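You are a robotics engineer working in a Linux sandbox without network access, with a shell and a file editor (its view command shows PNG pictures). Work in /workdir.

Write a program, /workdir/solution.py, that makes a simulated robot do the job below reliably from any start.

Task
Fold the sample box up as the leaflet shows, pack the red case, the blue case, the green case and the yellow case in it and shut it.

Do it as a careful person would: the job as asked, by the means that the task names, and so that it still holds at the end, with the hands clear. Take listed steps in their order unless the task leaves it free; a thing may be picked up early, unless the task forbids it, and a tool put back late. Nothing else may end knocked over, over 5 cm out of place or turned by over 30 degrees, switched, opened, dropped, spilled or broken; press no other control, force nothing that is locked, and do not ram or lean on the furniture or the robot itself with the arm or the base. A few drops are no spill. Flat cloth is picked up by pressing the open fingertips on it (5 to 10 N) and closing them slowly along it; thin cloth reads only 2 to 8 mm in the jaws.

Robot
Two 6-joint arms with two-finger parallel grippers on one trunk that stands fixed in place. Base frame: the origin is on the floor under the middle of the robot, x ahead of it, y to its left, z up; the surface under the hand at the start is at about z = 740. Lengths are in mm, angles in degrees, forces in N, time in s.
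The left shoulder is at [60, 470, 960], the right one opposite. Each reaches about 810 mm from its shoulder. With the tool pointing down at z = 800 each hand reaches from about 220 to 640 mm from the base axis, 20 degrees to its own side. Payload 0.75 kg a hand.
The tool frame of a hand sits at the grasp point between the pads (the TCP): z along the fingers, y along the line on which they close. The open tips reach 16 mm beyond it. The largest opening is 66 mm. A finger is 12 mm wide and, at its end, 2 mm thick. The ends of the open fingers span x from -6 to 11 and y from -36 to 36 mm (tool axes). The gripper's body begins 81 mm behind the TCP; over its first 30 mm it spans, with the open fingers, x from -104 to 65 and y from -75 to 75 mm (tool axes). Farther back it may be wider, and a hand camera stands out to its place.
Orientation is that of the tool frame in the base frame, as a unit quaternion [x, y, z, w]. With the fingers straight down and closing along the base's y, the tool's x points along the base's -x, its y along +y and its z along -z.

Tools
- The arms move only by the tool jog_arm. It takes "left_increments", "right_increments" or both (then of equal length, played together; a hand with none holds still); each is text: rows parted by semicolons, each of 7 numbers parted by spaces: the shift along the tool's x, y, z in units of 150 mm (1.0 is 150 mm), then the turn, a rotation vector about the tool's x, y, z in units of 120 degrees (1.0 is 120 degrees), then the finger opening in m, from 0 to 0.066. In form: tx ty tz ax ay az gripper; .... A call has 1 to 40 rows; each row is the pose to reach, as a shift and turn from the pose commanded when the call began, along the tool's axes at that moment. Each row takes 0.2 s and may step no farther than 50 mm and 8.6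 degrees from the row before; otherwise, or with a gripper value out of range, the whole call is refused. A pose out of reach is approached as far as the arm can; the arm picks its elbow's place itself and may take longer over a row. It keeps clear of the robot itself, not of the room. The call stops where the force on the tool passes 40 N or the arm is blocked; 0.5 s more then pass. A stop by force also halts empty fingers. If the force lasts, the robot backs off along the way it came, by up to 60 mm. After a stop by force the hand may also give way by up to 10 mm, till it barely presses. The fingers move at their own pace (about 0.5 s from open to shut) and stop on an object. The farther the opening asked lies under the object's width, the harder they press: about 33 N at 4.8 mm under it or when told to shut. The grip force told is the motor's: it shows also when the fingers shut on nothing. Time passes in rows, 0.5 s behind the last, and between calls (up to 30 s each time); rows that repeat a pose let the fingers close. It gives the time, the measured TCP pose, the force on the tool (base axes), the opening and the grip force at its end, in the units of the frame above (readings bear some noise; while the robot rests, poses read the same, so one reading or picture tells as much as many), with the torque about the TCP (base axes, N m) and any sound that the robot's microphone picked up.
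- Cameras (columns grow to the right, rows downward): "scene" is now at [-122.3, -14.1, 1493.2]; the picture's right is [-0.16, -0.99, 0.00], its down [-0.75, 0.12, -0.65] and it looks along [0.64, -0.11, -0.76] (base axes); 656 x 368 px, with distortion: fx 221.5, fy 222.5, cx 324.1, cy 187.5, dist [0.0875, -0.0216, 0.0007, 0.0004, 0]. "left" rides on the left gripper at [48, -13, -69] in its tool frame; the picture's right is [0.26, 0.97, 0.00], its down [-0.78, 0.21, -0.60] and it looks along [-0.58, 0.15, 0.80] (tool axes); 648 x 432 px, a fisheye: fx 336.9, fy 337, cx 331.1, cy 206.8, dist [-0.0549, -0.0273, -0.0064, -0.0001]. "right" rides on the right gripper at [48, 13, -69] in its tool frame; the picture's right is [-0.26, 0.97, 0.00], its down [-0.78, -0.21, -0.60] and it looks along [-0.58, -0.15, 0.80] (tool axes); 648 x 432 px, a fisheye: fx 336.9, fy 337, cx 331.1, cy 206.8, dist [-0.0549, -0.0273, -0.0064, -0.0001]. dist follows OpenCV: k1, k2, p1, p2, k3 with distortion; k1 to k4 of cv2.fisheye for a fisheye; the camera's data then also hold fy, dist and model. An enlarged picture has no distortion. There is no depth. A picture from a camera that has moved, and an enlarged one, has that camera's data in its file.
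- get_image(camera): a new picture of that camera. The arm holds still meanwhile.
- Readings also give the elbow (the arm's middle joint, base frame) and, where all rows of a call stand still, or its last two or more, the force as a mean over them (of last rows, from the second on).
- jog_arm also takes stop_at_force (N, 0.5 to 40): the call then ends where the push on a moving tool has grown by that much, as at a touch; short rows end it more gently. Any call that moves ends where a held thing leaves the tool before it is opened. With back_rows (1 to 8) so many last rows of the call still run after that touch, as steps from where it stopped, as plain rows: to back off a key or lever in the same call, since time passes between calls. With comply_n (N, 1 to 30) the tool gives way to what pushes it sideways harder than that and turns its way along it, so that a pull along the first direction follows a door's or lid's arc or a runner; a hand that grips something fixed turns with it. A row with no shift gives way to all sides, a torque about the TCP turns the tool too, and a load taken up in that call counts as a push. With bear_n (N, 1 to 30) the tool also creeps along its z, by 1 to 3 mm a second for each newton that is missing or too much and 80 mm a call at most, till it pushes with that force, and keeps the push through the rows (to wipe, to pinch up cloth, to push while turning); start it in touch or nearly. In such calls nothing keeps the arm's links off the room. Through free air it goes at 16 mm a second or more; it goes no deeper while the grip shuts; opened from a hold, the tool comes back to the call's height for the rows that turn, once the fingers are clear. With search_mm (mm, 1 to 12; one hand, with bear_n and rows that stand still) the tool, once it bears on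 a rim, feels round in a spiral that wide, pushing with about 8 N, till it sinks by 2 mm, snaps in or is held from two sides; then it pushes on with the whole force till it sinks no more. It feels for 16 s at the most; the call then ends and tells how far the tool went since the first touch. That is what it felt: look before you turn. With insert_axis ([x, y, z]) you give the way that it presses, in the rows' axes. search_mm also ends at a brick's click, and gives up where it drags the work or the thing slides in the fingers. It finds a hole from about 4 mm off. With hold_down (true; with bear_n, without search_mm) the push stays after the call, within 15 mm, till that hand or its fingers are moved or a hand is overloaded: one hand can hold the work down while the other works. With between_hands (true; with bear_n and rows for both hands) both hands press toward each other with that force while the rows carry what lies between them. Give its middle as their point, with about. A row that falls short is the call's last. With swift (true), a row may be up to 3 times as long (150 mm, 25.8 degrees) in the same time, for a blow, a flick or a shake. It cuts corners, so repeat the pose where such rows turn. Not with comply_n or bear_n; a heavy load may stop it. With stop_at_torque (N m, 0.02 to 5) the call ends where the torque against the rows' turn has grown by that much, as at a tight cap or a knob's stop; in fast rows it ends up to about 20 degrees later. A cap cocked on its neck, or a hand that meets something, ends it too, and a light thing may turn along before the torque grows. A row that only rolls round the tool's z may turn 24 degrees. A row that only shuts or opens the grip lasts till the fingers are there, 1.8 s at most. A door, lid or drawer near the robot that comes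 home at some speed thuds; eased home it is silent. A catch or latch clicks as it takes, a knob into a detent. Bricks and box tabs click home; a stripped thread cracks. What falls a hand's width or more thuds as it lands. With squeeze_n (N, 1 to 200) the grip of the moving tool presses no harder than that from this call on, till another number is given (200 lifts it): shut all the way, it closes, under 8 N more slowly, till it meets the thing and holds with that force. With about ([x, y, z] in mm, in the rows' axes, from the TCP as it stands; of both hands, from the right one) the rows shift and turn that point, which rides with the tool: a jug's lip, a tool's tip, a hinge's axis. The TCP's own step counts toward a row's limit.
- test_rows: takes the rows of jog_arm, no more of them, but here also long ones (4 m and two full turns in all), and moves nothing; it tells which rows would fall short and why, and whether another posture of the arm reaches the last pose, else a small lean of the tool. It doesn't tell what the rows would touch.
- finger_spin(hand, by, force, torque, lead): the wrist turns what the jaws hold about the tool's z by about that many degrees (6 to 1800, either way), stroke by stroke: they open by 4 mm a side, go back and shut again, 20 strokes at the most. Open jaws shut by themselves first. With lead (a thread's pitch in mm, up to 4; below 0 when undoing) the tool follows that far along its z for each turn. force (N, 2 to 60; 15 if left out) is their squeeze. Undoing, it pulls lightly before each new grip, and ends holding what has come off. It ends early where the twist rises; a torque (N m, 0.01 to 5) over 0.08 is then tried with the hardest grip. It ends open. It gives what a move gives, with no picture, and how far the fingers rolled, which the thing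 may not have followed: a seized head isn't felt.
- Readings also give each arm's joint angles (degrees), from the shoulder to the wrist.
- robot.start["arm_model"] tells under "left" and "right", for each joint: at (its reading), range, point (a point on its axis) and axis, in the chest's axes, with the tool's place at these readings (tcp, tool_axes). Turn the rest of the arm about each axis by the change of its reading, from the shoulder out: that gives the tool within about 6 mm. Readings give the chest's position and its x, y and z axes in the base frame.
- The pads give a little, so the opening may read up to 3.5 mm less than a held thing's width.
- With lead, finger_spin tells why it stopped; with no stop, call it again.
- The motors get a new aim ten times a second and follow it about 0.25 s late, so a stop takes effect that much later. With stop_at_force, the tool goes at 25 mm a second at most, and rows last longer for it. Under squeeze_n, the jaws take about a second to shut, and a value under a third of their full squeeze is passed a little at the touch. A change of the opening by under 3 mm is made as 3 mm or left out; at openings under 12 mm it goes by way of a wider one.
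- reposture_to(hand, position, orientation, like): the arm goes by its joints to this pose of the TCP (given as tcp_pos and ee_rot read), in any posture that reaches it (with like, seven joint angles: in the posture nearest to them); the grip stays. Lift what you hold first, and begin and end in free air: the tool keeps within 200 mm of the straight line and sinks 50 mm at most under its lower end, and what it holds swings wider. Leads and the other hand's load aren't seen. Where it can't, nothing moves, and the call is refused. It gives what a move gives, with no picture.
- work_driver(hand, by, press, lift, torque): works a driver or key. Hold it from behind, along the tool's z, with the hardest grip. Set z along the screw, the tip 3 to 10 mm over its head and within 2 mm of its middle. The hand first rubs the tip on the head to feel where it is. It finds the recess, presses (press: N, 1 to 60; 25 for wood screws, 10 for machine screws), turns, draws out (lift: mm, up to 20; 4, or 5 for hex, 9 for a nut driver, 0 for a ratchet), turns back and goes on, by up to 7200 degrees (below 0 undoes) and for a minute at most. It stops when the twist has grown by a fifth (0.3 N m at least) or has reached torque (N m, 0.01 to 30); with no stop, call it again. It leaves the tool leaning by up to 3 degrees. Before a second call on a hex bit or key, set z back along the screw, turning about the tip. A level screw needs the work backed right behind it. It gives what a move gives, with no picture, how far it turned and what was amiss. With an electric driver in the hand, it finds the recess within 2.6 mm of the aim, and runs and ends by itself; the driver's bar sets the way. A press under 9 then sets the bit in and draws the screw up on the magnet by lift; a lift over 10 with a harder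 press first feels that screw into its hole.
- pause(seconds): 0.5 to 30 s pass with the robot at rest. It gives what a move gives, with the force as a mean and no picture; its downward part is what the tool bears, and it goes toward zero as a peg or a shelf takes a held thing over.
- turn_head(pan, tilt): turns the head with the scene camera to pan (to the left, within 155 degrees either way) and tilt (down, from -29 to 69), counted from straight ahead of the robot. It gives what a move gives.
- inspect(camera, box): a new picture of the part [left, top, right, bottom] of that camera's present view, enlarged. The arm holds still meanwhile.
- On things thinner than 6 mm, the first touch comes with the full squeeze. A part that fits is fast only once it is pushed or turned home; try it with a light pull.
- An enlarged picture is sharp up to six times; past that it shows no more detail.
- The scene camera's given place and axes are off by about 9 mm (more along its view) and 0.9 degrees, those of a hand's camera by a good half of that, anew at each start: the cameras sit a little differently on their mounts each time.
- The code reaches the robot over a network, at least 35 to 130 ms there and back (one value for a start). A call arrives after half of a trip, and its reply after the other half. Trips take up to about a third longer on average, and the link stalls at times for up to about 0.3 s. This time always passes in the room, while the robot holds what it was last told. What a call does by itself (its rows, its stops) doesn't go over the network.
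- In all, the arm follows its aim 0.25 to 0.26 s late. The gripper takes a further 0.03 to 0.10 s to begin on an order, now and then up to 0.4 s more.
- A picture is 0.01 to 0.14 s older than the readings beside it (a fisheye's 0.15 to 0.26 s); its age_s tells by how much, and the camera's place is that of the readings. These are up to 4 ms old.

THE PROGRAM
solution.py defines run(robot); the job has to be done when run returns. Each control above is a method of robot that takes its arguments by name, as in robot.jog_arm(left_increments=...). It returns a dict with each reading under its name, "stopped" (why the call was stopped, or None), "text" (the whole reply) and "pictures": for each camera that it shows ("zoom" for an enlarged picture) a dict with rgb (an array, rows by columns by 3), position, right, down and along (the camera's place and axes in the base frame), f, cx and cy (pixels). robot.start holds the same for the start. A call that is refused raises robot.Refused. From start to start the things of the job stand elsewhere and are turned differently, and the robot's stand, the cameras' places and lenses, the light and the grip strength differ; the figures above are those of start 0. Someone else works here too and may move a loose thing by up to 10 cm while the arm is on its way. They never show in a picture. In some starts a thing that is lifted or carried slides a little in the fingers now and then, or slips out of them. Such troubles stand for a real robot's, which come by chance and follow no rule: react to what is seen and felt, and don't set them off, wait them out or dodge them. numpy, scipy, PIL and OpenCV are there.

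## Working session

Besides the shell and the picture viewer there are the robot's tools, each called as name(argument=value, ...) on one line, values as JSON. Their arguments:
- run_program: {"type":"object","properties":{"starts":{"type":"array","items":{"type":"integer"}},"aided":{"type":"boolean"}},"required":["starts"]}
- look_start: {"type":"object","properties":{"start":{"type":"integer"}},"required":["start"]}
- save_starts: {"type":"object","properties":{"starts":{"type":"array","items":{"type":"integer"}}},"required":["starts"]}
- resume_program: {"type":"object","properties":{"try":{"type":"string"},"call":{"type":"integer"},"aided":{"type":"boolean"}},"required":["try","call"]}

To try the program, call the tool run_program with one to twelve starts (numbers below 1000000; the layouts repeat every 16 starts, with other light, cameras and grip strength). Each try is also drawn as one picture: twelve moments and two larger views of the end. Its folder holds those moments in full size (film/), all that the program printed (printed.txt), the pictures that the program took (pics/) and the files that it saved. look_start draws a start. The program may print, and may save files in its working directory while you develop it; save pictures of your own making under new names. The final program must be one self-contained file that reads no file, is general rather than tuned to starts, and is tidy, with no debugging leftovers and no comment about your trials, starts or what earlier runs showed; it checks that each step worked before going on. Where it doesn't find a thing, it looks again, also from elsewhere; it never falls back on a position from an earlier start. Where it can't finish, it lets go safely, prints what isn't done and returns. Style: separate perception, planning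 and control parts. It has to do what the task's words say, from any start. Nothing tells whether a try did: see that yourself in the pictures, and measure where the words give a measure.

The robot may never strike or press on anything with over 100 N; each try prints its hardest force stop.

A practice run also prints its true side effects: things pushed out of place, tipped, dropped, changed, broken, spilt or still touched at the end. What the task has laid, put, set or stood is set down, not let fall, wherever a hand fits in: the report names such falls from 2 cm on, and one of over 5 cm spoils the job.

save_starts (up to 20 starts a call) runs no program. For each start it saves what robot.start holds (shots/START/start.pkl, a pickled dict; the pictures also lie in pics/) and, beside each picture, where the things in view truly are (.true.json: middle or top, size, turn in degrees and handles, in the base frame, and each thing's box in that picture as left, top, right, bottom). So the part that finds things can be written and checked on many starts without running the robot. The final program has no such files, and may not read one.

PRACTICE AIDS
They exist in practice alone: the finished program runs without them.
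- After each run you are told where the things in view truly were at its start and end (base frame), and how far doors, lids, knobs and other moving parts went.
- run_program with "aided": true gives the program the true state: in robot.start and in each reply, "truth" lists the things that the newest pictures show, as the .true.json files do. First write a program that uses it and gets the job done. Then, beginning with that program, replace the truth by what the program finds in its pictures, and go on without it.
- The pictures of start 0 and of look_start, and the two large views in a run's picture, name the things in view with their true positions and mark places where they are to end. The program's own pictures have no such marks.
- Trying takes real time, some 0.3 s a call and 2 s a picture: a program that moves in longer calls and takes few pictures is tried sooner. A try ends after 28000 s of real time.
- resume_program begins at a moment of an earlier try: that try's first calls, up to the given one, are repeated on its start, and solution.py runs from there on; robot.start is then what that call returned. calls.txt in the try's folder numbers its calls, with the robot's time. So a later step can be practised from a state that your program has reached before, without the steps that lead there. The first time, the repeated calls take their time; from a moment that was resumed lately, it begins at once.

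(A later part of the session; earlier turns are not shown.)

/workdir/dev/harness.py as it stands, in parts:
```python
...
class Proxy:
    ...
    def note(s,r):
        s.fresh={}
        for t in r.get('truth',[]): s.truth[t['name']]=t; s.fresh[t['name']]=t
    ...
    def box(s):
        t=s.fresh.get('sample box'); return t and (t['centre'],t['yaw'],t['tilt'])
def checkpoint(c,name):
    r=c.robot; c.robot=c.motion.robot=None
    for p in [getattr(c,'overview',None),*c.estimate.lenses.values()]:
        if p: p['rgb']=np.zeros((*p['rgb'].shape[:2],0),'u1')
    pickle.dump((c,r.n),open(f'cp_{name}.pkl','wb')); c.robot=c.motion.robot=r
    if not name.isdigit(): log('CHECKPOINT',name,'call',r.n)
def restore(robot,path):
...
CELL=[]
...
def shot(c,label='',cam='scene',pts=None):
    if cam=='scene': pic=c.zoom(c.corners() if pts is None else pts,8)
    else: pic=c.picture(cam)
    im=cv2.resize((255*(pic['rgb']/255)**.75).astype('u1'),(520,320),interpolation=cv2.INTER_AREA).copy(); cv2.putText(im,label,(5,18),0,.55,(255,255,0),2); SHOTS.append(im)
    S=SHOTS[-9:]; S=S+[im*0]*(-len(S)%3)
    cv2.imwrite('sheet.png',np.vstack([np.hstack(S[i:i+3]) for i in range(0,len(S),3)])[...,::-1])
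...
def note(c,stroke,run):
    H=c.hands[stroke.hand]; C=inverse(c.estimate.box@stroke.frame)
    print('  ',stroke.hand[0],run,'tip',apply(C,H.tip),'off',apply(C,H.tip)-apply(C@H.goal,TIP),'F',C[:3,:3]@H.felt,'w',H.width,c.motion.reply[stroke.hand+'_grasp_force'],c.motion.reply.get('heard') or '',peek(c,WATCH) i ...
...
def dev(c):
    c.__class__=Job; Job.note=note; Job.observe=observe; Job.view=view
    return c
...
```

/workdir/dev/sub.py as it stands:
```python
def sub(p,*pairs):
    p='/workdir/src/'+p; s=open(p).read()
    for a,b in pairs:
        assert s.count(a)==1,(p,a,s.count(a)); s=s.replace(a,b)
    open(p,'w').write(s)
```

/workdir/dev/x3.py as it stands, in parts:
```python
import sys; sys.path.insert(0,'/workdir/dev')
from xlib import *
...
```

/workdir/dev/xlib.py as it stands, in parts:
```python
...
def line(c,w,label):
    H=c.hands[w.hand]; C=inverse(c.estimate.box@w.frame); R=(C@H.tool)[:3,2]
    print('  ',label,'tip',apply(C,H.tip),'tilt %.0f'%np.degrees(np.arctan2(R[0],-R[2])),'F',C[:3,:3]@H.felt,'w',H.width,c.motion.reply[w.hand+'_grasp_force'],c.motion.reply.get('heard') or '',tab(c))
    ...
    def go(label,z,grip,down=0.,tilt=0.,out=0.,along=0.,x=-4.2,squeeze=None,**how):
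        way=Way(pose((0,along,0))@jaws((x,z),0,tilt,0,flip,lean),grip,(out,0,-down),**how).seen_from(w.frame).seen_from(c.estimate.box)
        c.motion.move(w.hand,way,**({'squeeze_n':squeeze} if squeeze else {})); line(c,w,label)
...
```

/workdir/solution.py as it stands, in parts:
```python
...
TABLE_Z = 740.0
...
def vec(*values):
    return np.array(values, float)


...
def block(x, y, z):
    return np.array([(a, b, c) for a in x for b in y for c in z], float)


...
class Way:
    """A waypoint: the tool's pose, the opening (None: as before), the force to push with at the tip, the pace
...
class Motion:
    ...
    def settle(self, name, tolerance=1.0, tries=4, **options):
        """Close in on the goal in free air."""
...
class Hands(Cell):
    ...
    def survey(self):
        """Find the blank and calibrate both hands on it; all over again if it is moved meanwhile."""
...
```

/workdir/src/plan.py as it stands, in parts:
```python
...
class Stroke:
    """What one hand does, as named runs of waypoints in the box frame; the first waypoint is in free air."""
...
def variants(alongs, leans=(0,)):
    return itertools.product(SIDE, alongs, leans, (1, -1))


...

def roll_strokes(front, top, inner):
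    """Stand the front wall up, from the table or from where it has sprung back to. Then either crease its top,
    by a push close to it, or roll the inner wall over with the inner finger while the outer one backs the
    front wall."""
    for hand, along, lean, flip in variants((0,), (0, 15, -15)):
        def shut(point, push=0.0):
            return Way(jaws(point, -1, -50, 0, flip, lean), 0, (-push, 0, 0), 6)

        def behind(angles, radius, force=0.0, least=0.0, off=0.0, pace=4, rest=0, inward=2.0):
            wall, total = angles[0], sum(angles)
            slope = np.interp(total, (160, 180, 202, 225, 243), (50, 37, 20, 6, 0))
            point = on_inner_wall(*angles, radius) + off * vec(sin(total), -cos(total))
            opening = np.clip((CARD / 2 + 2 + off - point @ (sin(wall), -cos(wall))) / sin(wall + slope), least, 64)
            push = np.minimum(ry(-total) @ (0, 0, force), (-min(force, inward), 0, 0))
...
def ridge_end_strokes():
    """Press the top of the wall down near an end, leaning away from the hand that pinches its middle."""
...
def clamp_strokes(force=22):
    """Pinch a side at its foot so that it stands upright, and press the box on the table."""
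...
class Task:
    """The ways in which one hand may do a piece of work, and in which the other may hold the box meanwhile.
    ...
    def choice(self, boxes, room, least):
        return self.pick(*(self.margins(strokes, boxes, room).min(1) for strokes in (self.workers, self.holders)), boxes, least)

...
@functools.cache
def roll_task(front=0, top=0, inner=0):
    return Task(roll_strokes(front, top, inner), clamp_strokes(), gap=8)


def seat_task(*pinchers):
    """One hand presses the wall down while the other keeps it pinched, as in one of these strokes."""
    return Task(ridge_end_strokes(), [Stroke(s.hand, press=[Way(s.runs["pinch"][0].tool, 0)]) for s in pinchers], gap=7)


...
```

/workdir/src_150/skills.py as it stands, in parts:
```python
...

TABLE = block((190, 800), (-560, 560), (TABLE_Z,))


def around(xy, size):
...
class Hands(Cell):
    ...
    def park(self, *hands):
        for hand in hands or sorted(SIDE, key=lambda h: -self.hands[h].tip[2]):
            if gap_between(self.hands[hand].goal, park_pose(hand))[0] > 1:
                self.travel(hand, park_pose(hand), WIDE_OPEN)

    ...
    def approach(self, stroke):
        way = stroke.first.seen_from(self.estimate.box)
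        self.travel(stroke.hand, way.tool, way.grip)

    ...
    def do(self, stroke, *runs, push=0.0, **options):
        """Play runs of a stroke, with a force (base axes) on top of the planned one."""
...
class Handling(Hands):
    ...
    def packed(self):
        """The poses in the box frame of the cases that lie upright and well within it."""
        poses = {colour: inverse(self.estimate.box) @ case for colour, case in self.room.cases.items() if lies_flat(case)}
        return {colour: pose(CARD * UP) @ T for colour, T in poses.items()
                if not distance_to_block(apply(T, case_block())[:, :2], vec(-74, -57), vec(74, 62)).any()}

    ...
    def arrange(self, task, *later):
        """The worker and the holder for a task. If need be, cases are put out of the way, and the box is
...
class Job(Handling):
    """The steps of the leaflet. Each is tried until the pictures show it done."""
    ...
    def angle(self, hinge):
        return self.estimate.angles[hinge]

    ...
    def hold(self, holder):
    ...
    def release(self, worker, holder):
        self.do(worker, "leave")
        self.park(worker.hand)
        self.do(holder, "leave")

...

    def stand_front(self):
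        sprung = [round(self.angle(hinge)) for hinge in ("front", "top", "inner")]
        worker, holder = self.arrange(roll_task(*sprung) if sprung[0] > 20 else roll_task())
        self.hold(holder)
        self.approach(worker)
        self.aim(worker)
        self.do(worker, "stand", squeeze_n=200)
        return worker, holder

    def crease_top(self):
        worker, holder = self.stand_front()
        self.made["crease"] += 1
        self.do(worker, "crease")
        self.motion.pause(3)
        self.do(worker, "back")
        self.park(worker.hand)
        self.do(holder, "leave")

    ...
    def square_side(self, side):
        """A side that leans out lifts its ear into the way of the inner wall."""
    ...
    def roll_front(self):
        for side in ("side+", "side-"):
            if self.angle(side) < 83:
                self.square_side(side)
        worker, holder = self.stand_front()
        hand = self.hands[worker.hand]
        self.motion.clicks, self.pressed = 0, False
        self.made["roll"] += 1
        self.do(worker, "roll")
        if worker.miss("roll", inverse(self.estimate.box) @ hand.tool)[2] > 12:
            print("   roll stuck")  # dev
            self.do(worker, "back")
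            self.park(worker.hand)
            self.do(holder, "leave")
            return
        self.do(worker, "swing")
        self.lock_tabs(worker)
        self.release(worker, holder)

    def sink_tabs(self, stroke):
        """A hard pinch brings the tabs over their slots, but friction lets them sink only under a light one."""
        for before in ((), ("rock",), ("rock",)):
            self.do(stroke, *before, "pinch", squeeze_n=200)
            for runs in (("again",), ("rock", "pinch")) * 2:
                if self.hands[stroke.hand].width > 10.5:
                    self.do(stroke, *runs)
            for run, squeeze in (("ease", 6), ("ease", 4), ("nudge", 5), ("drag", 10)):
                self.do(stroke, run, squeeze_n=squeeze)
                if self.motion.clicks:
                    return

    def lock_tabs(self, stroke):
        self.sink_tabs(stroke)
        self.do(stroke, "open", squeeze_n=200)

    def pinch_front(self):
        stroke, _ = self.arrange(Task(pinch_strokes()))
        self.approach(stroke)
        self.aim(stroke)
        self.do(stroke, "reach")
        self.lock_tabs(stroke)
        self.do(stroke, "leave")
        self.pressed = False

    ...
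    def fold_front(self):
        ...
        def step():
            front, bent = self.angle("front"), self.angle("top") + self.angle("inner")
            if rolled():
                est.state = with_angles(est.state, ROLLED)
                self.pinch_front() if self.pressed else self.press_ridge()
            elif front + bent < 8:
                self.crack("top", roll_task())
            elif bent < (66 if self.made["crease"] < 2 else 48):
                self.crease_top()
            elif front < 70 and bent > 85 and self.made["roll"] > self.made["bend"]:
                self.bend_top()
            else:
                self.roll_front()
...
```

```bash
cd /workdir && python3 - <<'E'
import sys; sys.path.insert(0,'/workdir/dev')
from sub import sub
sub('plan.py',('''def roll_strokes(front, top, inner):''','''def roll_strokes(front, top, inner, aside):'''),
('''    front wall."""
    for hand, along, lean, flip in variants((0,), (0, 15, -15)):
        def shut(''','''    front wall."""
    for hand, along, lean, flip in variants((aside,), (0, 15, -15)):
        def shut('''),
('''def roll_task(front=0, top=0, inner=0):
    return Task(roll_strokes(front, top, inner), clamp_strokes(), gap=8)''','''def roll_task(front=0, top=0, inner=0, aside=0):
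    return Task(roll_strokes(front, top, inner, aside), clamp_strokes(), gap=8)'''),
('''def seat_task(*pinchers):
    """One hand presses the wall down while the other keeps it pinched, as in one of these strokes."""
    return Task(ridge_end_strokes(), [Stroke(s.hand, press=[Way(s.runs["pinch"][0].tool, 0)]) for s in pinchers], gap=7)''',
'''def seat_task(roll):
    """One hand presses the wall down while the other keeps it pinched at the end of this stroke."""
    return Task((stroke for stroke in ridge_end_strokes() if stroke.hand != roll.hand),
                [Stroke(roll.hand, press=roll.runs["pinch"])], gap=7)'''))
sub('skills.py',
('''vec(-74, -57), vec(74, 62)).any()}''','''vec(-90, -70), vec(90, 76)).any()}'''),
('''that lie upright and well within it.''','''that lie upright within its walls.'''),
('''    def stand_front(self):
        sprung = [round(self.angle(hinge)) for hinge in ("front", "top", "inner")]
        worker, holder = self.arrange(roll_task(*sprung) if sprung[0] > 20 else roll_task())
        self.hold(holder)''','''    def front_task(self, aside=0):
        sprung = [round(self.angle(hinge)) for hinge in ("front", "top", "inner")]
        return roll_task(*sprung, aside) if sprung[0] > 20 else roll_task()

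    def stand_front(self, task):
        worker, holder = self.arrange(task)
        self.hold(holder)'''),
('''    def crease_top(self):
        worker, holder = self.stand_front()''','''    def crease_top(self):
        worker, holder = self.stand_front(self.front_task())'''),
('''                self.square_side(side)
        worker, holder = self.stand_front()
''','''                self.square_side(side)
        task = self.front_task()
        if self.angle("inner") > 40:        # the tabs will not sink by themselves: leave room for the other hand
            task = self.front_task(np.copysign(25, self.estimate.box[0, 0]))
            self.arrange(seat_task(self.arrange(task)[0]), task)
        worker, holder = self.stand_front(task)
'''),
('''        self.lock_tabs(worker)
        self.release(worker, holder)

    def sink_tabs(self, stroke):
        """A hard pinch brings the tabs over their slots, but friction lets them sink only under a light one."""
        for before in ((), ("rock",), ("rock",)):
            self.do(stroke, *before, "pinch", squeeze_n=200)
            for runs in (("again",), ("rock", "pinch")) * 2:
                if self.hands[stroke.hand].width > 10.5:
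                    self.do(stroke, *runs)
            for run, squeeze in (("ease", 6), ("ease", 4), ("nudge", 5), ("drag", 10)):
                self.do(stroke, run, squeeze_n=squeeze)
                if self.motion.clicks:
                    return

    def lock_tabs(self, stroke):
        self.sink_tabs(stroke)
        self.do(stroke, "open", squeeze_n=200)
''','''        self.sink_tabs(worker)
        seating = None if self.motion.clicks else seat_task(worker).choice(self.estimate.box[None], self.room, 0)
        if seating:
            self.pinch_wall(worker)
            self.do(holder, "leave")
            self.park(holder.hand)
            self.seat_tabs(worker, seating[0])
            self.do(worker, "open", "leave", squeeze_n=200)
        else:
            self.sink_tabs(worker, "rock")
            self.do(worker, "open", squeeze_n=200)
            self.release(worker, holder)

    def pinch_wall(self, stroke, *before):
        """Pinch hard, till the opening tells that the tabs are over their slots."""
        self.do(stroke, *before, "pinch", squeeze_n=200)
        for runs in (("again",), ("rock", "pinch")) * 2:
            if self.hands[stroke.hand].width > 10.5:
                self.do(stroke, *runs)

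    def sink_tabs(self, stroke, *before):
        """Friction lets the tabs sink into their slots only under a light pinch."""
        if not self.motion.clicks:
            self.pinch_wall(stroke, *before)
        for run, squeeze in (("ease", 6), ("ease", 4), ("nudge", 5), ("drag", 10)):
            if not self.motion.clicks:
                self.do(stroke, run, squeeze_n=squeeze)

    def seat_tabs(self, pincher, presser):
        """Press the wall down into the slots with one hand while the other keeps it pinched."""
        self.approach(presser)
        for before in ((), ("rock",)):
            self.pinch_wall(pincher, *before)
            self.do(presser, "over", free=True)
            self.motion.settle(presser.hand)
            self.do(presser, "press", "harder")
            for squeeze in (10, 6, 4, 200, 5):
                if not self.motion.clicks:
                    self.do(pincher, "ease", squeeze_n=squeeze)
            self.do(presser, "leave")
            if self.motion.clicks:
                break
        self.park(presser.hand)
'''),
('''        self.lock_tabs(stroke)
        self.do(stroke, "leave")
''','''        self.sink_tabs(stroke)
        self.sink_tabs(stroke, "rock")
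        self.do(stroke, "open", "leave", squeeze_n=200)
'''))
E
cat > dev/x4.py <<'E'
import sys; sys.path.insert(0,'/workdir/dev')
from xlib import *
import harness
def note2(c,stroke,run):
    if (run in ('swing','pinch','again','rock','ease','nudge','drag','open') and 'ease' in stroke.runs) or 'harder' in stroke.runs: line(c,stroke,run)
    else: harness.note(c,stroke,run)
    if run=='harder': shot(c,'harder')
_until=Job.until
def until(s,what,done,step,tries,hinges=()): return _until(s,what,done,step,2 if 'front wall' in what else tries,hinges)
Job.until=until
Job.sink_tabs=lambda s,stroke,*b: s.pinch_wall(stroke,*b)
@guarded
def run(robot):
    c=dev(restore(robot,'146_start4003/cp_385.pkl')); Job.note=note2
    print(c.estimate.angles)
    c.fold_front()
E
cp dev/x4.py solution.py; sed -n 120,170p dev/harness.py
```

```text
    if hinges or not place_only or np.abs(d*(1,1,2)).max()>3:
        print('aim ' if place_only else 'sync',c.robot.n,est.x[est.BOX].round(),'err',d,('tilt %.0f'%b['tilt'])*(b['tilt']>1),' '.join('%s:%.0f/%.0f'%(k.replace('front ear','fe').replace('back ear','be'),E[k],A[k]) for k in ch)); c.said={**old,**{k:(A[k],E[k]) for k in ch}}
    if len(c.parked())==2: checkpoint(c,str(c.robot.n))
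def dev(c):
    c.__class__=Job; Job.note=note; Job.observe=observe; Job.view=view
    return c
def watch(*n): WATCH[:]=n
def go(c,first=None,last=None):
    names=[n for n,_ in c.steps()]
    for name,step in c.steps()[names.index(first) if first else 0:names.index(last)+1 if last else None]:
        print('==',name,'t',c.motion.reply['time_s']); step(); checkpoint(c,name.replace(' ','_'))
def again(c,task):
    """the worker and holder of a task that the hands are at"""
    def near(strokes,way): return min(strokes,key=lambda s:sum(gap_between(c.estimate.box@way(s).tool,c.hands[s.hand].goal)))
    h=near(task.holders,lambda s:s.runs['press'][-1])
    return min((s for s in task.workers if s.hand!=h.hand),key=lambda s:min(sum(gap_between(c.estimate.box@w.tool,c.hands[s.hand].goal)) for r in s.runs.values() for w in r)),h
def each(c,w,run,**o):
    for k in range(len(w.runs[run])): c.do(w,run,part=slice(k,k+1),**o)
def restore_any(robot,name):
    import glob
    best=[]
    start=os.getcwd(); 
    for k,p in enumerate(sorted(glob.glob(f'/workdir/runs/*/cp_{name}.pkl'),reverse=True)[:14]):
        try: c,n=pickle.load(open(p,'rb'))
        except Exception: continue
        r=c.motion.reply
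        best.append((0.01*k+abs(r['time_s']-robot.start['time_s'])+sum(np.abs(np.array(r[h+'_tcp_pos'])-robot.start[h+'_tcp_pos']).sum() for h in SIDE),p[14:]))
    best.sort(); log('restored',best[:2]); return restore(robot,best[0][1])
def adopt(robot,path,call):
    """an earlier checkpoint, brought up to a later moment at which both hands are parked"""
    c=dev(restore(robot,path)); c.robot.n=call; est=c.estimate
    for h in SIDE: c.hands[h].take(robot.start); c.motion.reposture(h,park_pose(h))
    c.motion.run({h:[Way(park_pose(h),66)] for h in SIDE})
    for names in GROUPS: c.zoom(c.corners(names),2)
    c.zoom(c.corners(),2)
    for n,a in true_angles(c).items(): est.expect(n,a,0.05)
    b=c.robot.truth['sample box']; est.x[est.BOX]=vec(*b['centre'][:2],b['yaw'])+c.bias
    c.observe(); return c
```

resume_program(try="146_start4003", call=385, aided=true)

```text
start 4003: the program ran to its end; ended at 889 s after 80 calls; force stops 0; side effects: none; picture: runs/151_start4003/film.png
truly, at the start (base frame, mm): sample box middle [318.0, -70.0, 741.0], turned 12.0 degrees; red case middle [396.0, -299.0, 749.0], turned 48.0 degrees; sample box inside top [317.0, -68.0, 743.0], turned 12.0 degrees; blue case middle [315.0, -323.0, 749.0], turned -133.0 degrees; green case middle [308.0, 295.0, 749.0], turned 113.0 degrees; yellow case middle [446.0, 325.0, 749.0], turned 104.0 degrees; sample box right lid wing middle [377.0, 144.0, 741.0], turned to 0.0 degrees (shut 90.0, open 0.0); sample box right back ear middle [408.0, 51.0, 741.0], turned to 0.0 degrees (shut 90.0, open 0.0); sample box lid middle [276.0, 119.0, 741.0], turned to 0.0 degrees (shut 90.0, open 0.0); sample box lid flap middle [257.0, 207.0, 741.0], turned to 0.0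 degrees (shut 90.0, open 0.0); sample box back wall middle [296.0, 27.0, 741.0], turned to -0.0 degrees (shut 90.0, open 0.0); sample box front wall middle [339.0, -167.0, 741.0], turned to -0.0 degrees (shut 90.0, open 0.0); sample box wall top middle [345.0, -192.0, 741.0], turned to -0.0 degrees (shut 90.0, open 0.0); sample box leaflet middle [648.0, 114.0, 873.0], turned -78.0 degrees; sample box inner wall middle [350.0, -217.0, 741.0], turned to 0.0 degrees (shut 90.0, open 0.0); sample box left front ear middle [228.0, -194.0, 741.0], turned to -0.0 degrees (shut 90.0, open 0.0)
truly, at the end (base frame, mm): sample box middle [367.0, -36.0, 741.0], turned 8.0 degrees; red case middle [368.0, -485.0, 749.0], turned 0.0 degrees; sample box inside top [367.0, -35.0, 743.0], turned 8.0 degrees; blue case middle [315.0, -323.0, 749.0], turned -133.0 degrees; green case middle [308.0, 295.0, 749.0], turned 113.0 degrees; yellow case middle [446.0, 325.0, 749.0], turned 104.0 degrees; sample box lid flap middle [329.0, 244.0, 742.0], turned to 0.2 degrees (shut 90.0, open 0.0); sample box lid middle [341.0, 155.0, 742.0], turned to -0.1 degrees (shut 90.0, open 0.0); sample box wall top middle [381.0, -138.0, 780.0], turned to 57.2 degrees (shut 90.0, open 0.0); sample box left lid wing middle [237.0, 144.0, 742.0], turned to 0.4 degrees (shut 90.0, open 0.0); sample box right lid wing middle [444.0, 172.0, 742.0], turned to 0.4 degrees (shut 90.0, open 0.0); sample box inner wall middle [378.0, -116.0, 790.0], turned to 54.1 degrees (shut 90.0, open 0.0); sample box left front ear middle [313.0, -120.0, 766.0], turned to 84.5 degrees (shut 90.0, open 0.0); sample box front wall middle [379.0, -126.0, 759.0], turned to 52.3 degrees (shut 90.0, open 0.0); sample box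 right front ear middle [442.0, -103.0, 766.0], turned to 83.6 degrees (shut 90.0, open 0.0); notebook middle [666.0, 540.0, 774.0], turned -95.0 degrees
truly, parts that move: sample box right lid wing turns from 90 (shut) to 0 (open) degrees: 0 at the start, 0 to 0.5 on the way, 0.4 at the end; sample box right back ear turns from 90 (shut) to 0 (open) degrees: 0 at the start, 0 to 87.4 on the way, 85.3 at the end; sample box lid turns from 90 (shut) to 0 (open) degrees: 0 at the start, -0.1 to 0 on the way, -0.1 at the end; sample box lid flap turns from 90 (shut) to 0 (open) degrees: 0 at the start, 0 to 0.3 on the way, 0.2 at the end; sample box back wall turns from 90 (shut) to 0 (open) degrees: -0 at the start, -0 to 0.2 on the way, 0.1 at the end; sample box front wall turns from 90 (shut) to 0 (open) degrees: -0 at the start, -0 to 90.7 on the way, 52.3 at the end; sample box wall top turns from 90 (shut) to 0 (open) degrees: -0 at the start, -0 to 97.7 on the way, 57.2 at the end; sample box inner wall turns from 90 (shut) to 0 (open) degrees: 0 at the start, 0 to 114.3 on the way, 54.1 at the end
```

```bash
cd /workdir; cut -c1-190 runs/151_start4003/out.txt
```

```text
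{'front': np.float64(50.21), 'top': np.float64(64.60000000000002), 'inner': np.float64(8.8), 'back': np.float64(0.0), 'lid': np.float64(0.0), 'flap': np.float64(0.0), 'side+': np.float64(85.
   l reach tip [11.7 -0.4  8.4] off [ 1.9 -0.4  1. ] F [-1.5  2.3  0.4] w 35.0 0.1  
   l pinch tip [1.6 0.9 5.5] off [ 1.7  0.9 -1. ] F [ 2.4 -3.2  0.5] w 2.2 20.0  
   l press tip [1.1 1.4 5.1] off [1.2 1.4 1.2] F [ 5.1 -4.  15.7] w 2.2 19.6  
   r stand tip [-13.8  -1.5  36.3] off [-0.2 -1.5 -1.6] F [ 2.1 -1.1  1.6] w 50.9 0.1  
   ( stopped in row 29 (right hand): the held thing left the tool; the commanded pose is now the measured one )
   r roll tip [-13.3  -2.3  16.5] off [-3.1 -2.3  2.8] F [ 4.  -3.9  6.8] w 26.4 3.7  
   swing tip [-10.5  -2.   15. ] tilt 6 F [-4.5  1.4 -1.9] w 21.8 20.1  f 89.0 t 95.1 i 63.4 tab x -23.2 z 2.9
   pinch tip [-9.1 -1.8 16.6] tilt -0 F [-3.2  2.1 -1.2] w 17.5 16.5  f 88.5 t 86.4 i 76.7 tab x -19.7 z 2.9
   again tip [-8.8 -1.6 14.3] tilt -0 F [ 0.5 -2.1  7.6] w 19.0 20.1  f 88.6 t 89.8 i 71.6 tab x -21.0 z 2.9
   rock tip [-7.3 -1.5 16.8] tilt 14 F [ 4.9 -4.6  7.1] w 21.6 20.2  f 90.7 t 80.7 i 82.4 tab x -19.8 z 2.8
   pinch tip [-3.9 -1.3 17.2] tilt 0 F [-0.  -0.4  0.9] w 8.4 16.5  f 90.0 t 69.7 i 110.4 tab x -6.2 z 2.3
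   rock tip [-2.1  0.1 16. ] tilt 14 F [ 7.2 -6.2  7.3] w 12.5 19.2  f 90.3 t 69.8 i 110.3 tab x -6.2 z 2.3
   pinch tip [-4.2  0.  15.9] tilt -0 F [-1.7  1.1 -0.5] w 8.4 15.2  f 90.2 t 65.5 i 114.3 tab x -6.3 z 2.8
   open tip [-7.5  0.4 14.9] tilt -0 F [ 1.3 -2.4  1.2] w 28.6 0.4  f 87.7 t 68.8 i 88.8 tab x -23.2 z 6.8
   r leave tip [-4.3  0.6 63.7] off [-0.1  0.6  1.7] F [-0.3 -0.2 -0.7] w 28.3 0.0  
   l leave tip [ 3.5  0.9 55.9] off [1.7 0.9 1. ] F [-0.3  0.3 -0.7] w 20.2 0.1  
sync 428 [370. -33.   8.] err [ 0.7 -0.7 -0.1]  inner:62/64 top:55/54 fe-:86/85 front:52/52 fe+:84/85 side+:87/87 side-:86/87
Measured: front 52, top 55, inner 62 degrees.
   l reach tip [9.5 0.3 4.9] off [-0.4  0.3 -1.3] F [-0.1  0.1  0.3] w 35.3 0.0  
   l pinch tip [-0.4  0.6  6.4] off [-0.4  0.6  1. ] F [ 1.1 -1.8 -0.3] w 2.2 20.3  
   l press tip [-0.5  0.9  6. ] off [-0.4  0.9  3.1] F [-0.4  2.1 20. ] w 2.2 20.2  
   r stand tip [-5.7 -6.6 47.9] off [-0.2 -6.6 -3.2] F [ 3.4 -2.5  8.8] w 0.0 15.0  
   r press tip [-11.1  -6.5  45.3] off [-5.6 -6.5 -1.2] F [ 3.2 -0.5 20.4] w 0.0 14.6  
   r press tip [-11.3  -6.5  45.3] off [-5.8 -6.5 -1.2] F [ 4.4 -0.5 22.7] w 0.0 14.7  
   r press tip [-11.4  -6.5  45.3] off [-5.9 -6.5 -1.2] F [ 5.1 -0.2 22.7] w 0.0 14.4  
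   r press tip [-11.4  -6.5  45.2] off [-5.9 -6.5 -1.3] F [ 1.9  0.6 26.4] w 0.0 14.6  
   r press tip [-11.4  -6.5  45.1] off [-5.9 -6.5 -1.4] F [ 4.2  0.3 27.3] w 0.0 14.5  
   r press tip [-11.4  -6.5  45. ] off [-5.9 -6.5 -1.5] F [ 2.5  0.2 28.3] w 0.0 14.8  
   r press tip [-11.4  -6.5  45. ] off [-5.9 -6.5 -1.5] F [ 4.2  0.5 30.2] w 0.0 14.8  
   r press tip [-11.3  -6.4  45. ] off [-5.8 -6.4 -1.5] F [ 3.3  0.7 30.9] w 0.0 14.5  
   r press tip [-11.3  -6.4  45. ] off [-5.8 -6.4 -1.5] F [ 3.7  0.5 33.5] w 0.0 14.9  
   r leave tip [42.4  0.2 60.7] off [ 0.4  0.2 -3. ] F [-0.2  1.4 -1.5] w 0.0 14.1  
   l leave tip [ 2.9  0.6 54.2] off [1.  0.6 0.4] F [-0.2 -0.1 -0.9] w 20.2 0.1  
sync 465 [371. -32.   8.] err [ 0.3 -1.3 -0.8]  inner:51/54 top:61/57 fe-:85/84 front:52/52 fe+:82/84 side+:85/85 side-:85/90
Measured: front 52, top 61, inner 51 degrees.
Traceback (most recent call last):
  File "/workdir/dev/harness.py", line 56, in run
    try: f(robot)
         ~^^^^^^^
  File "solution.py", line 16, in run
    c.fold_front()
    ~~~~~~~~~~~~^^
  File "/workdir/src/skills.py", line 637, in fold_front
    self.until("the front wall is not locked", lambda: rolled() and self.seated, step, 20, ["front", "top", "inner"])
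    ~~~~~~~~~~^^^^^^^^^^^^^^^^^^^^^^^^^^^^^^^^^^^^^^^^^^^^^^^^^^^^^^^^^^^^^^^^^^^^^^^^^^^^^^^^^^^^^^^^^^^^^^^^^^^^^^^
  File "solution.py", line 9, in until
    def until(s,what,done,step,tries,hinges=()): return _until(s,what,done,step,2 if 'front wall' in what else tries,hinges)
                                                        ~~~~~~^^^^^^^^^^^^^^^^^^^^^^^^^^^^^^^^^^^^^^^^^^^^^^^^^^^^^^^^^^^^^^
  File "/workdir/src/skills.py", line 420, in until
    raise Failed(what)
geom.Failed: the front wall is not locked

CHECKPOINT end call 465
```

```bash
cd /workdir && python3 - <<'E'
import sys; sys.path.insert(0,'/workdir/dev')
from sub import sub
sub('skills.py',
('''        if self.angle("inner") > 40:        # the tabs will not sink by themselves: leave room for the other hand
''','''        if self.angle("inner") > INNER_SET:
'''),
('''TABLE = block((190, 800), (-560, 560), (TABLE_Z,))
''','''TABLE = block((190, 800), (-560, 560), (TABLE_Z,))
INNER_SET = 40      # an inner wall that rests bent this far holds its tabs up: the other hand needs room to press them in
'''),
('''self.made["roll"] > self.made["bend"]:''','''self.made["roll"] > 2 * self.made["bend"] + 1:'''))
E
sed -i 's/^Job.until=until/Job.until=until\nimport skills; skills.INNER_SET=0/' dev/x4.py; cp dev/x4.py solution.py
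```

```text
(no output)
```

resume_program(try="146_start4003", call=385, aided=true)

```text
start 4003: the program ran to its end; ended at 856 s after 75 calls; force stops 0; side effects: none; picture: runs/152_start4003/film.png
truly, at the start (base frame, mm): sample box middle [318.0, -70.0, 741.0], turned 12.0 degrees; red case middle [396.0, -299.0, 749.0], turned 48.0 degrees; sample box inside top [317.0, -68.0, 743.0], turned 12.0 degrees; blue case middle [315.0, -323.0, 749.0], turned -133.0 degrees; green case middle [308.0, 295.0, 749.0], turned 113.0 degrees; yellow case middle [446.0, 325.0, 749.0], turned 104.0 degrees; sample box right lid wing middle [377.0, 144.0, 741.0], turned to 0.0 degrees (shut 90.0, open 0.0); sample box right back ear middle [408.0, 51.0, 741.0], turned to 0.0 degrees (shut 90.0, open 0.0); sample box lid middle [276.0, 119.0, 741.0], turned to 0.0 degrees (shut 90.0, open 0.0); sample box lid flap middle [257.0, 207.0, 741.0], turned to 0.0 degrees (shut 90.0, open 0.0); sample box back wall middle [296.0, 27.0, 741.0], turned to -0.0 degrees (shut 90.0, open 0.0); sample box front wall middle [339.0, -167.0, 741.0], turned to -0.0 degrees (shut 90.0, open 0.0); sample box wall top middle [345.0, -192.0, 741.0], turned to -0.0 degrees (shut 90.0, open 0.0); sample box leaflet middle [648.0, 114.0, 873.0], turned -78.0 degrees; sample box inner wall middle [350.0, -217.0, 741.0], turned to 0.0 degrees (shut 90.0, open 0.0); sample box left front ear middle [228.0, -194.0, 741.0], turned to -0.0 degrees (shut 90.0, open 0.0)
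truly, at the end (base frame, mm): sample box middle [369.0, -38.0, 742.0], turned 7.0 degrees; red case middle [368.0, -485.0, 749.0], turned 0.0 degrees; sample box inside top [369.0, -36.0, 743.0], turned 7.0 degrees; blue case middle [315.0, -323.0, 749.0], turned -133.0 degrees; green case middle [308.0, 295.0, 749.0], turned 113.0 degrees; yellow case middle [446.0, 325.0, 749.0], turned 104.0 degrees; sample box lid flap middle [335.0, 243.0, 742.0], turned to 0.3 degrees (shut 90.0, open 0.0); sample box lid middle [346.0, 154.0, 741.0], turned to 0.0 degrees (shut 90.0, open 0.0); sample box left lid wing middle [242.0, 144.0, 742.0], turned to 0.4 degrees (shut 90.0, open 0.0); sample box right lid wing middle [449.0, 170.0, 742.0], turned to 0.4 degrees (shut 90.0, open 0.0); sample box left front ear middle [315.0, -118.0, 764.0], turned to 89.6 degrees (shut 90.0, open 0.0); sample box wall top middle [378.0, -111.0, 787.0], turned to 88.5 degrees (shut 90.0, open 0.0); sample box front wall middle [378.0, -114.0, 764.0], turned to 89.3 degrees (shut 90.0, open 0.0); sample box inner wall middle [377.0, -107.0, 765.0], turned to 90.6 degrees (shut 90.0, open 0.0); sample box right front ear middle [440.0, -103.0, 763.0], turned to 89.6 degrees (shut 90.0, open 0.0); notebook middle [666.0, 540.0, 774.0], turned -95.0 degrees
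truly, parts that move: sample box right lid wing turns from 90 (shut) to 0 (open) degrees: 0 at the start, 0 to 0.5 on the way, 0.4 at the end; sample box right back ear turns from 90 (shut) to 0 (open) degrees: 0 at the start, 0 to 87.4 on the way, 87.4 at the end; sample box lid turns from 90 (shut) to 0 (open) degrees: 0 at the start, 0 to 0 on the way, 0 at the end; sample box lid flap turns from 90 (shut) to 0 (open) degrees: 0 at the start, 0 to 0.3 on the way, 0.3 at the end; sample box back wall turns from 90 (shut) to 0 (open) degrees: -0 at the start, -0.9 to 0.2 on the way, -0 at the end; sample box front wall turns from 90 (shut) to 0 (open) degrees: -0 at the start, -0 to 90.6 on the way, 89.3 at the end; sample box wall top turns from 90 (shut) to 0 (open) degrees: -0 at the start, -0 to 97.6 on the way, 88.5 at the end; sample box inner wall turns from 90 (shut) to 0 (open) degrees: 0 at the start, 0 to 110.6 on the way, 90.6 at the end
```

```bash
cd /workdir; cut -c1-190 runs/152_start4003/out.txt
```

```text
{'front': np.float64(50.21), 'top': np.float64(64.60000000000002), 'inner': np.float64(8.8), 'back': np.float64(0.0), 'lid': np.float64(0.0), 'flap': np.float64(0.0), 'side+': np.float64(85.
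   l reach tip [12.6  0.2  8.5] off [2.8 0.2 1.1] F [-1.8  1.5  1.2] w 35.0 0.1  
   l pinch tip [ 1.7 -0.7  7.8] off [ 1.8 -0.7  1.3] F [ 2.7 -1.4 -1.1] w 2.2 20.1  
   l press tip [ 1.7 -0.6  7.4] off [ 1.8 -0.6  3.5] F [ 2.9 -2.5 18. ] w 2.2 19.6  
   r stand tip [-13.8  -0.5  36.9] off [-0.1 -0.5 -1. ] F [ 2.8 -2.8  2.8] w 50.9 0.7  
   r roll tip [-13.3  -1.5  15.9] off [-3.1 -1.5  2.2] F [ 4.3 -5.4  6. ] w 27.4 2.8  
   ( stopped in row 5 (right hand): the held thing left the tool; the commanded pose is now the measured one )
   swing tip [-10.1  -1.2  15.3] tilt 6 F [-3.7  0.9 -0.6] w 21.8 20.3  f 88.9 t 95.6 i 62.7 tab x -23.3 z 3.0
   pinch tip [-9.1 -1.3 16.9] tilt -1 F [-4.8  2.9 -2.2] w 18.2 18.3  f 88.5 t 89.9 i 71.5 tab x -21.0 z 2.9
   again tip [-9.9 -1.  13.7] tilt -1 F [-0.6 -1.5  7.6] w 19.2 20.1  f 88.5 t 89.9 i 71.5 tab x -21.0 z 2.9
   rock tip [-8.1 -1.6 16.9] tilt 13 F [ 3.3 -2.9  4.7] w 21.6 20.2  f 90.6 t 81.6 i 81.0 tab x -20.1 z 2.8
   pinch tip [-4.9 -1.4 17.6] tilt 0 F [-0.6 -0.1  0.9] w 8.4 16.8  f 90.0 t 69.4 i 110.6 tab x -6.3 z 2.4
   pinch tip [-4.9 -1.2 17.7] tilt -0 F [ 1.5 -4.9  7.8] w 8.4 16.2  f 90.0 t 69.6 i 110.5 tab x -6.2 z 2.3
   l leave tip [ 3.8 -1.8 58. ] off [ 2.  -1.8  3. ] F [ 1.  -2.1  0. ] w 20.2 0.1  
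   pinch tip [-5.2 -0.2 17.8] tilt -0 F [ 0.5 -1.3  7.4] w 8.4 17.0  f 89.9 t 70.8 i 109.3 tab x -6.2 z 2.2
   over tip [-74.1 -68.6  62.2] tilt 19 F [-0.2  2.3  1. ] w 0.0 13.0  f 89.9 t 70.9 i 109.2 tab x -6.2 z 2.2
   press tip [-76.4 -69.5  49.5] tilt 19 F [-2.   1.6 15.7] w 0.0 13.0  f 89.8 t 74.0 i 106.2 tab x -6.3 z 1.9
   harder tip [-76.5 -68.6  48.5] tilt 19 F [-0.6 -1.6 24.1] w 0.0 13.1 click, click f 89.6 t 80.6 i 99.9 tab x -6.2 z 1.1
   leave tip [-73.  -24.8  72.1] tilt 19 F [ 0.6 -2.9 -1. ] w 0.0 13.2  f 89.6 t 80.8 i 99.7 tab x -6.2 z 1.1
   open tip [-3.5  1.  13.7] tilt -0 F [-0.2  1.  -0.4] w 27.6 0.0  f 89.4 t 80.5 i 98.5 tab x -7.4 z 1.2
   r leave tip [-3.8  0.3 61.5] off [ 0.4  0.3 -0.5] F [ 1.2  0.5 -1.3] w 27.6 0.1  
sync 442 [372. -32.   7.] err [-0.5 -0.3 -0.8]  inner:94/98 top:85/80 fe-:92/90 front:87/89 fe+:83/90 side+:90/92 side-:88/89
Measured: front 87, top 85, inner 94 degrees.
   r press tip [ -1.3 -73.   47.3] off [-1.3 -0.9 -0.6] F [-1.2 -0.8 26.3] w 19.2 0.0  
   r leave tip [ -0.2 -72.9  73. ] off [-0.2 -0.8  0.1] F [-0.3  0.2 -1.2] w 19.7 0.2  
sync 460 [372. -33.   7.] err [-0.1  0.3 -0.8]  inner:87/91 top:92/88 fe-:89/90 front:88/89 fe+:94/90 side+:91/92 side-:89/89
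Measured: front 88, top 92, inner 87 degrees.
CHECKPOINT end call 460
```

View /workdir/runs/152_start4003/sheet.png

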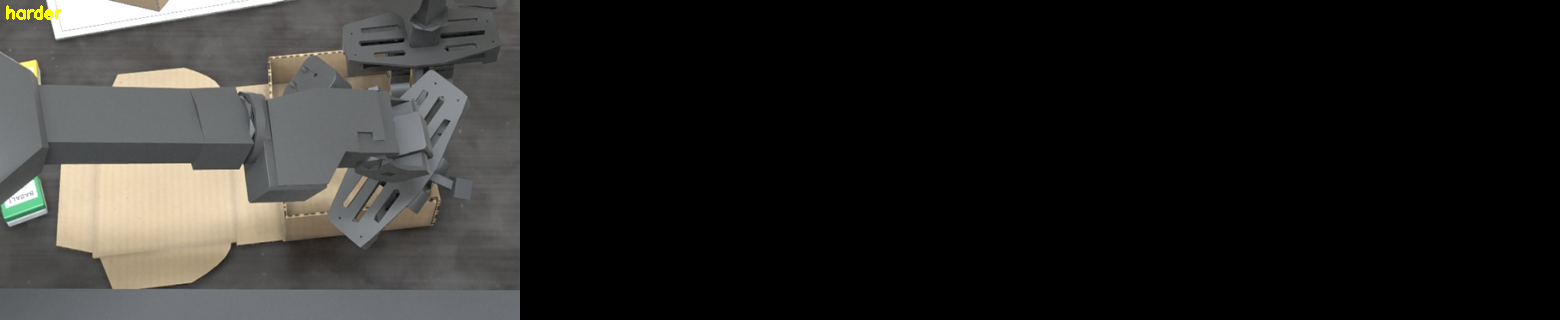

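```bash
cd /workdir && cat > dev/front2.py <<'E'
import sys; sys.path.insert(0,'/workdir/dev')
from xlib import *
import harness
def note2(c,stroke,run):
    if (run in ('swing','pinch','again','rock','ease','nudge','drag','open') and 'ease' in stroke.runs) or 'harder' in stroke.runs: line(c,stroke,run)
    else: harness.note(c,stroke,run)
_until=Job.until
def until(s,what,done,step,tries,hinges=()): return _until(s,what,done,step,8 if 'front wall' in what else tries,hinges)
Job.until=until
@guarded
def run(robot):
    c=dev(Job(Proxy(robot))); Job.note=note2; CELL.append(c); c.survey(); checkpoint(c,'survey'); go(c,None,'front')
E
cp dev/front2.py solution.py
```

```text
(no output)
```

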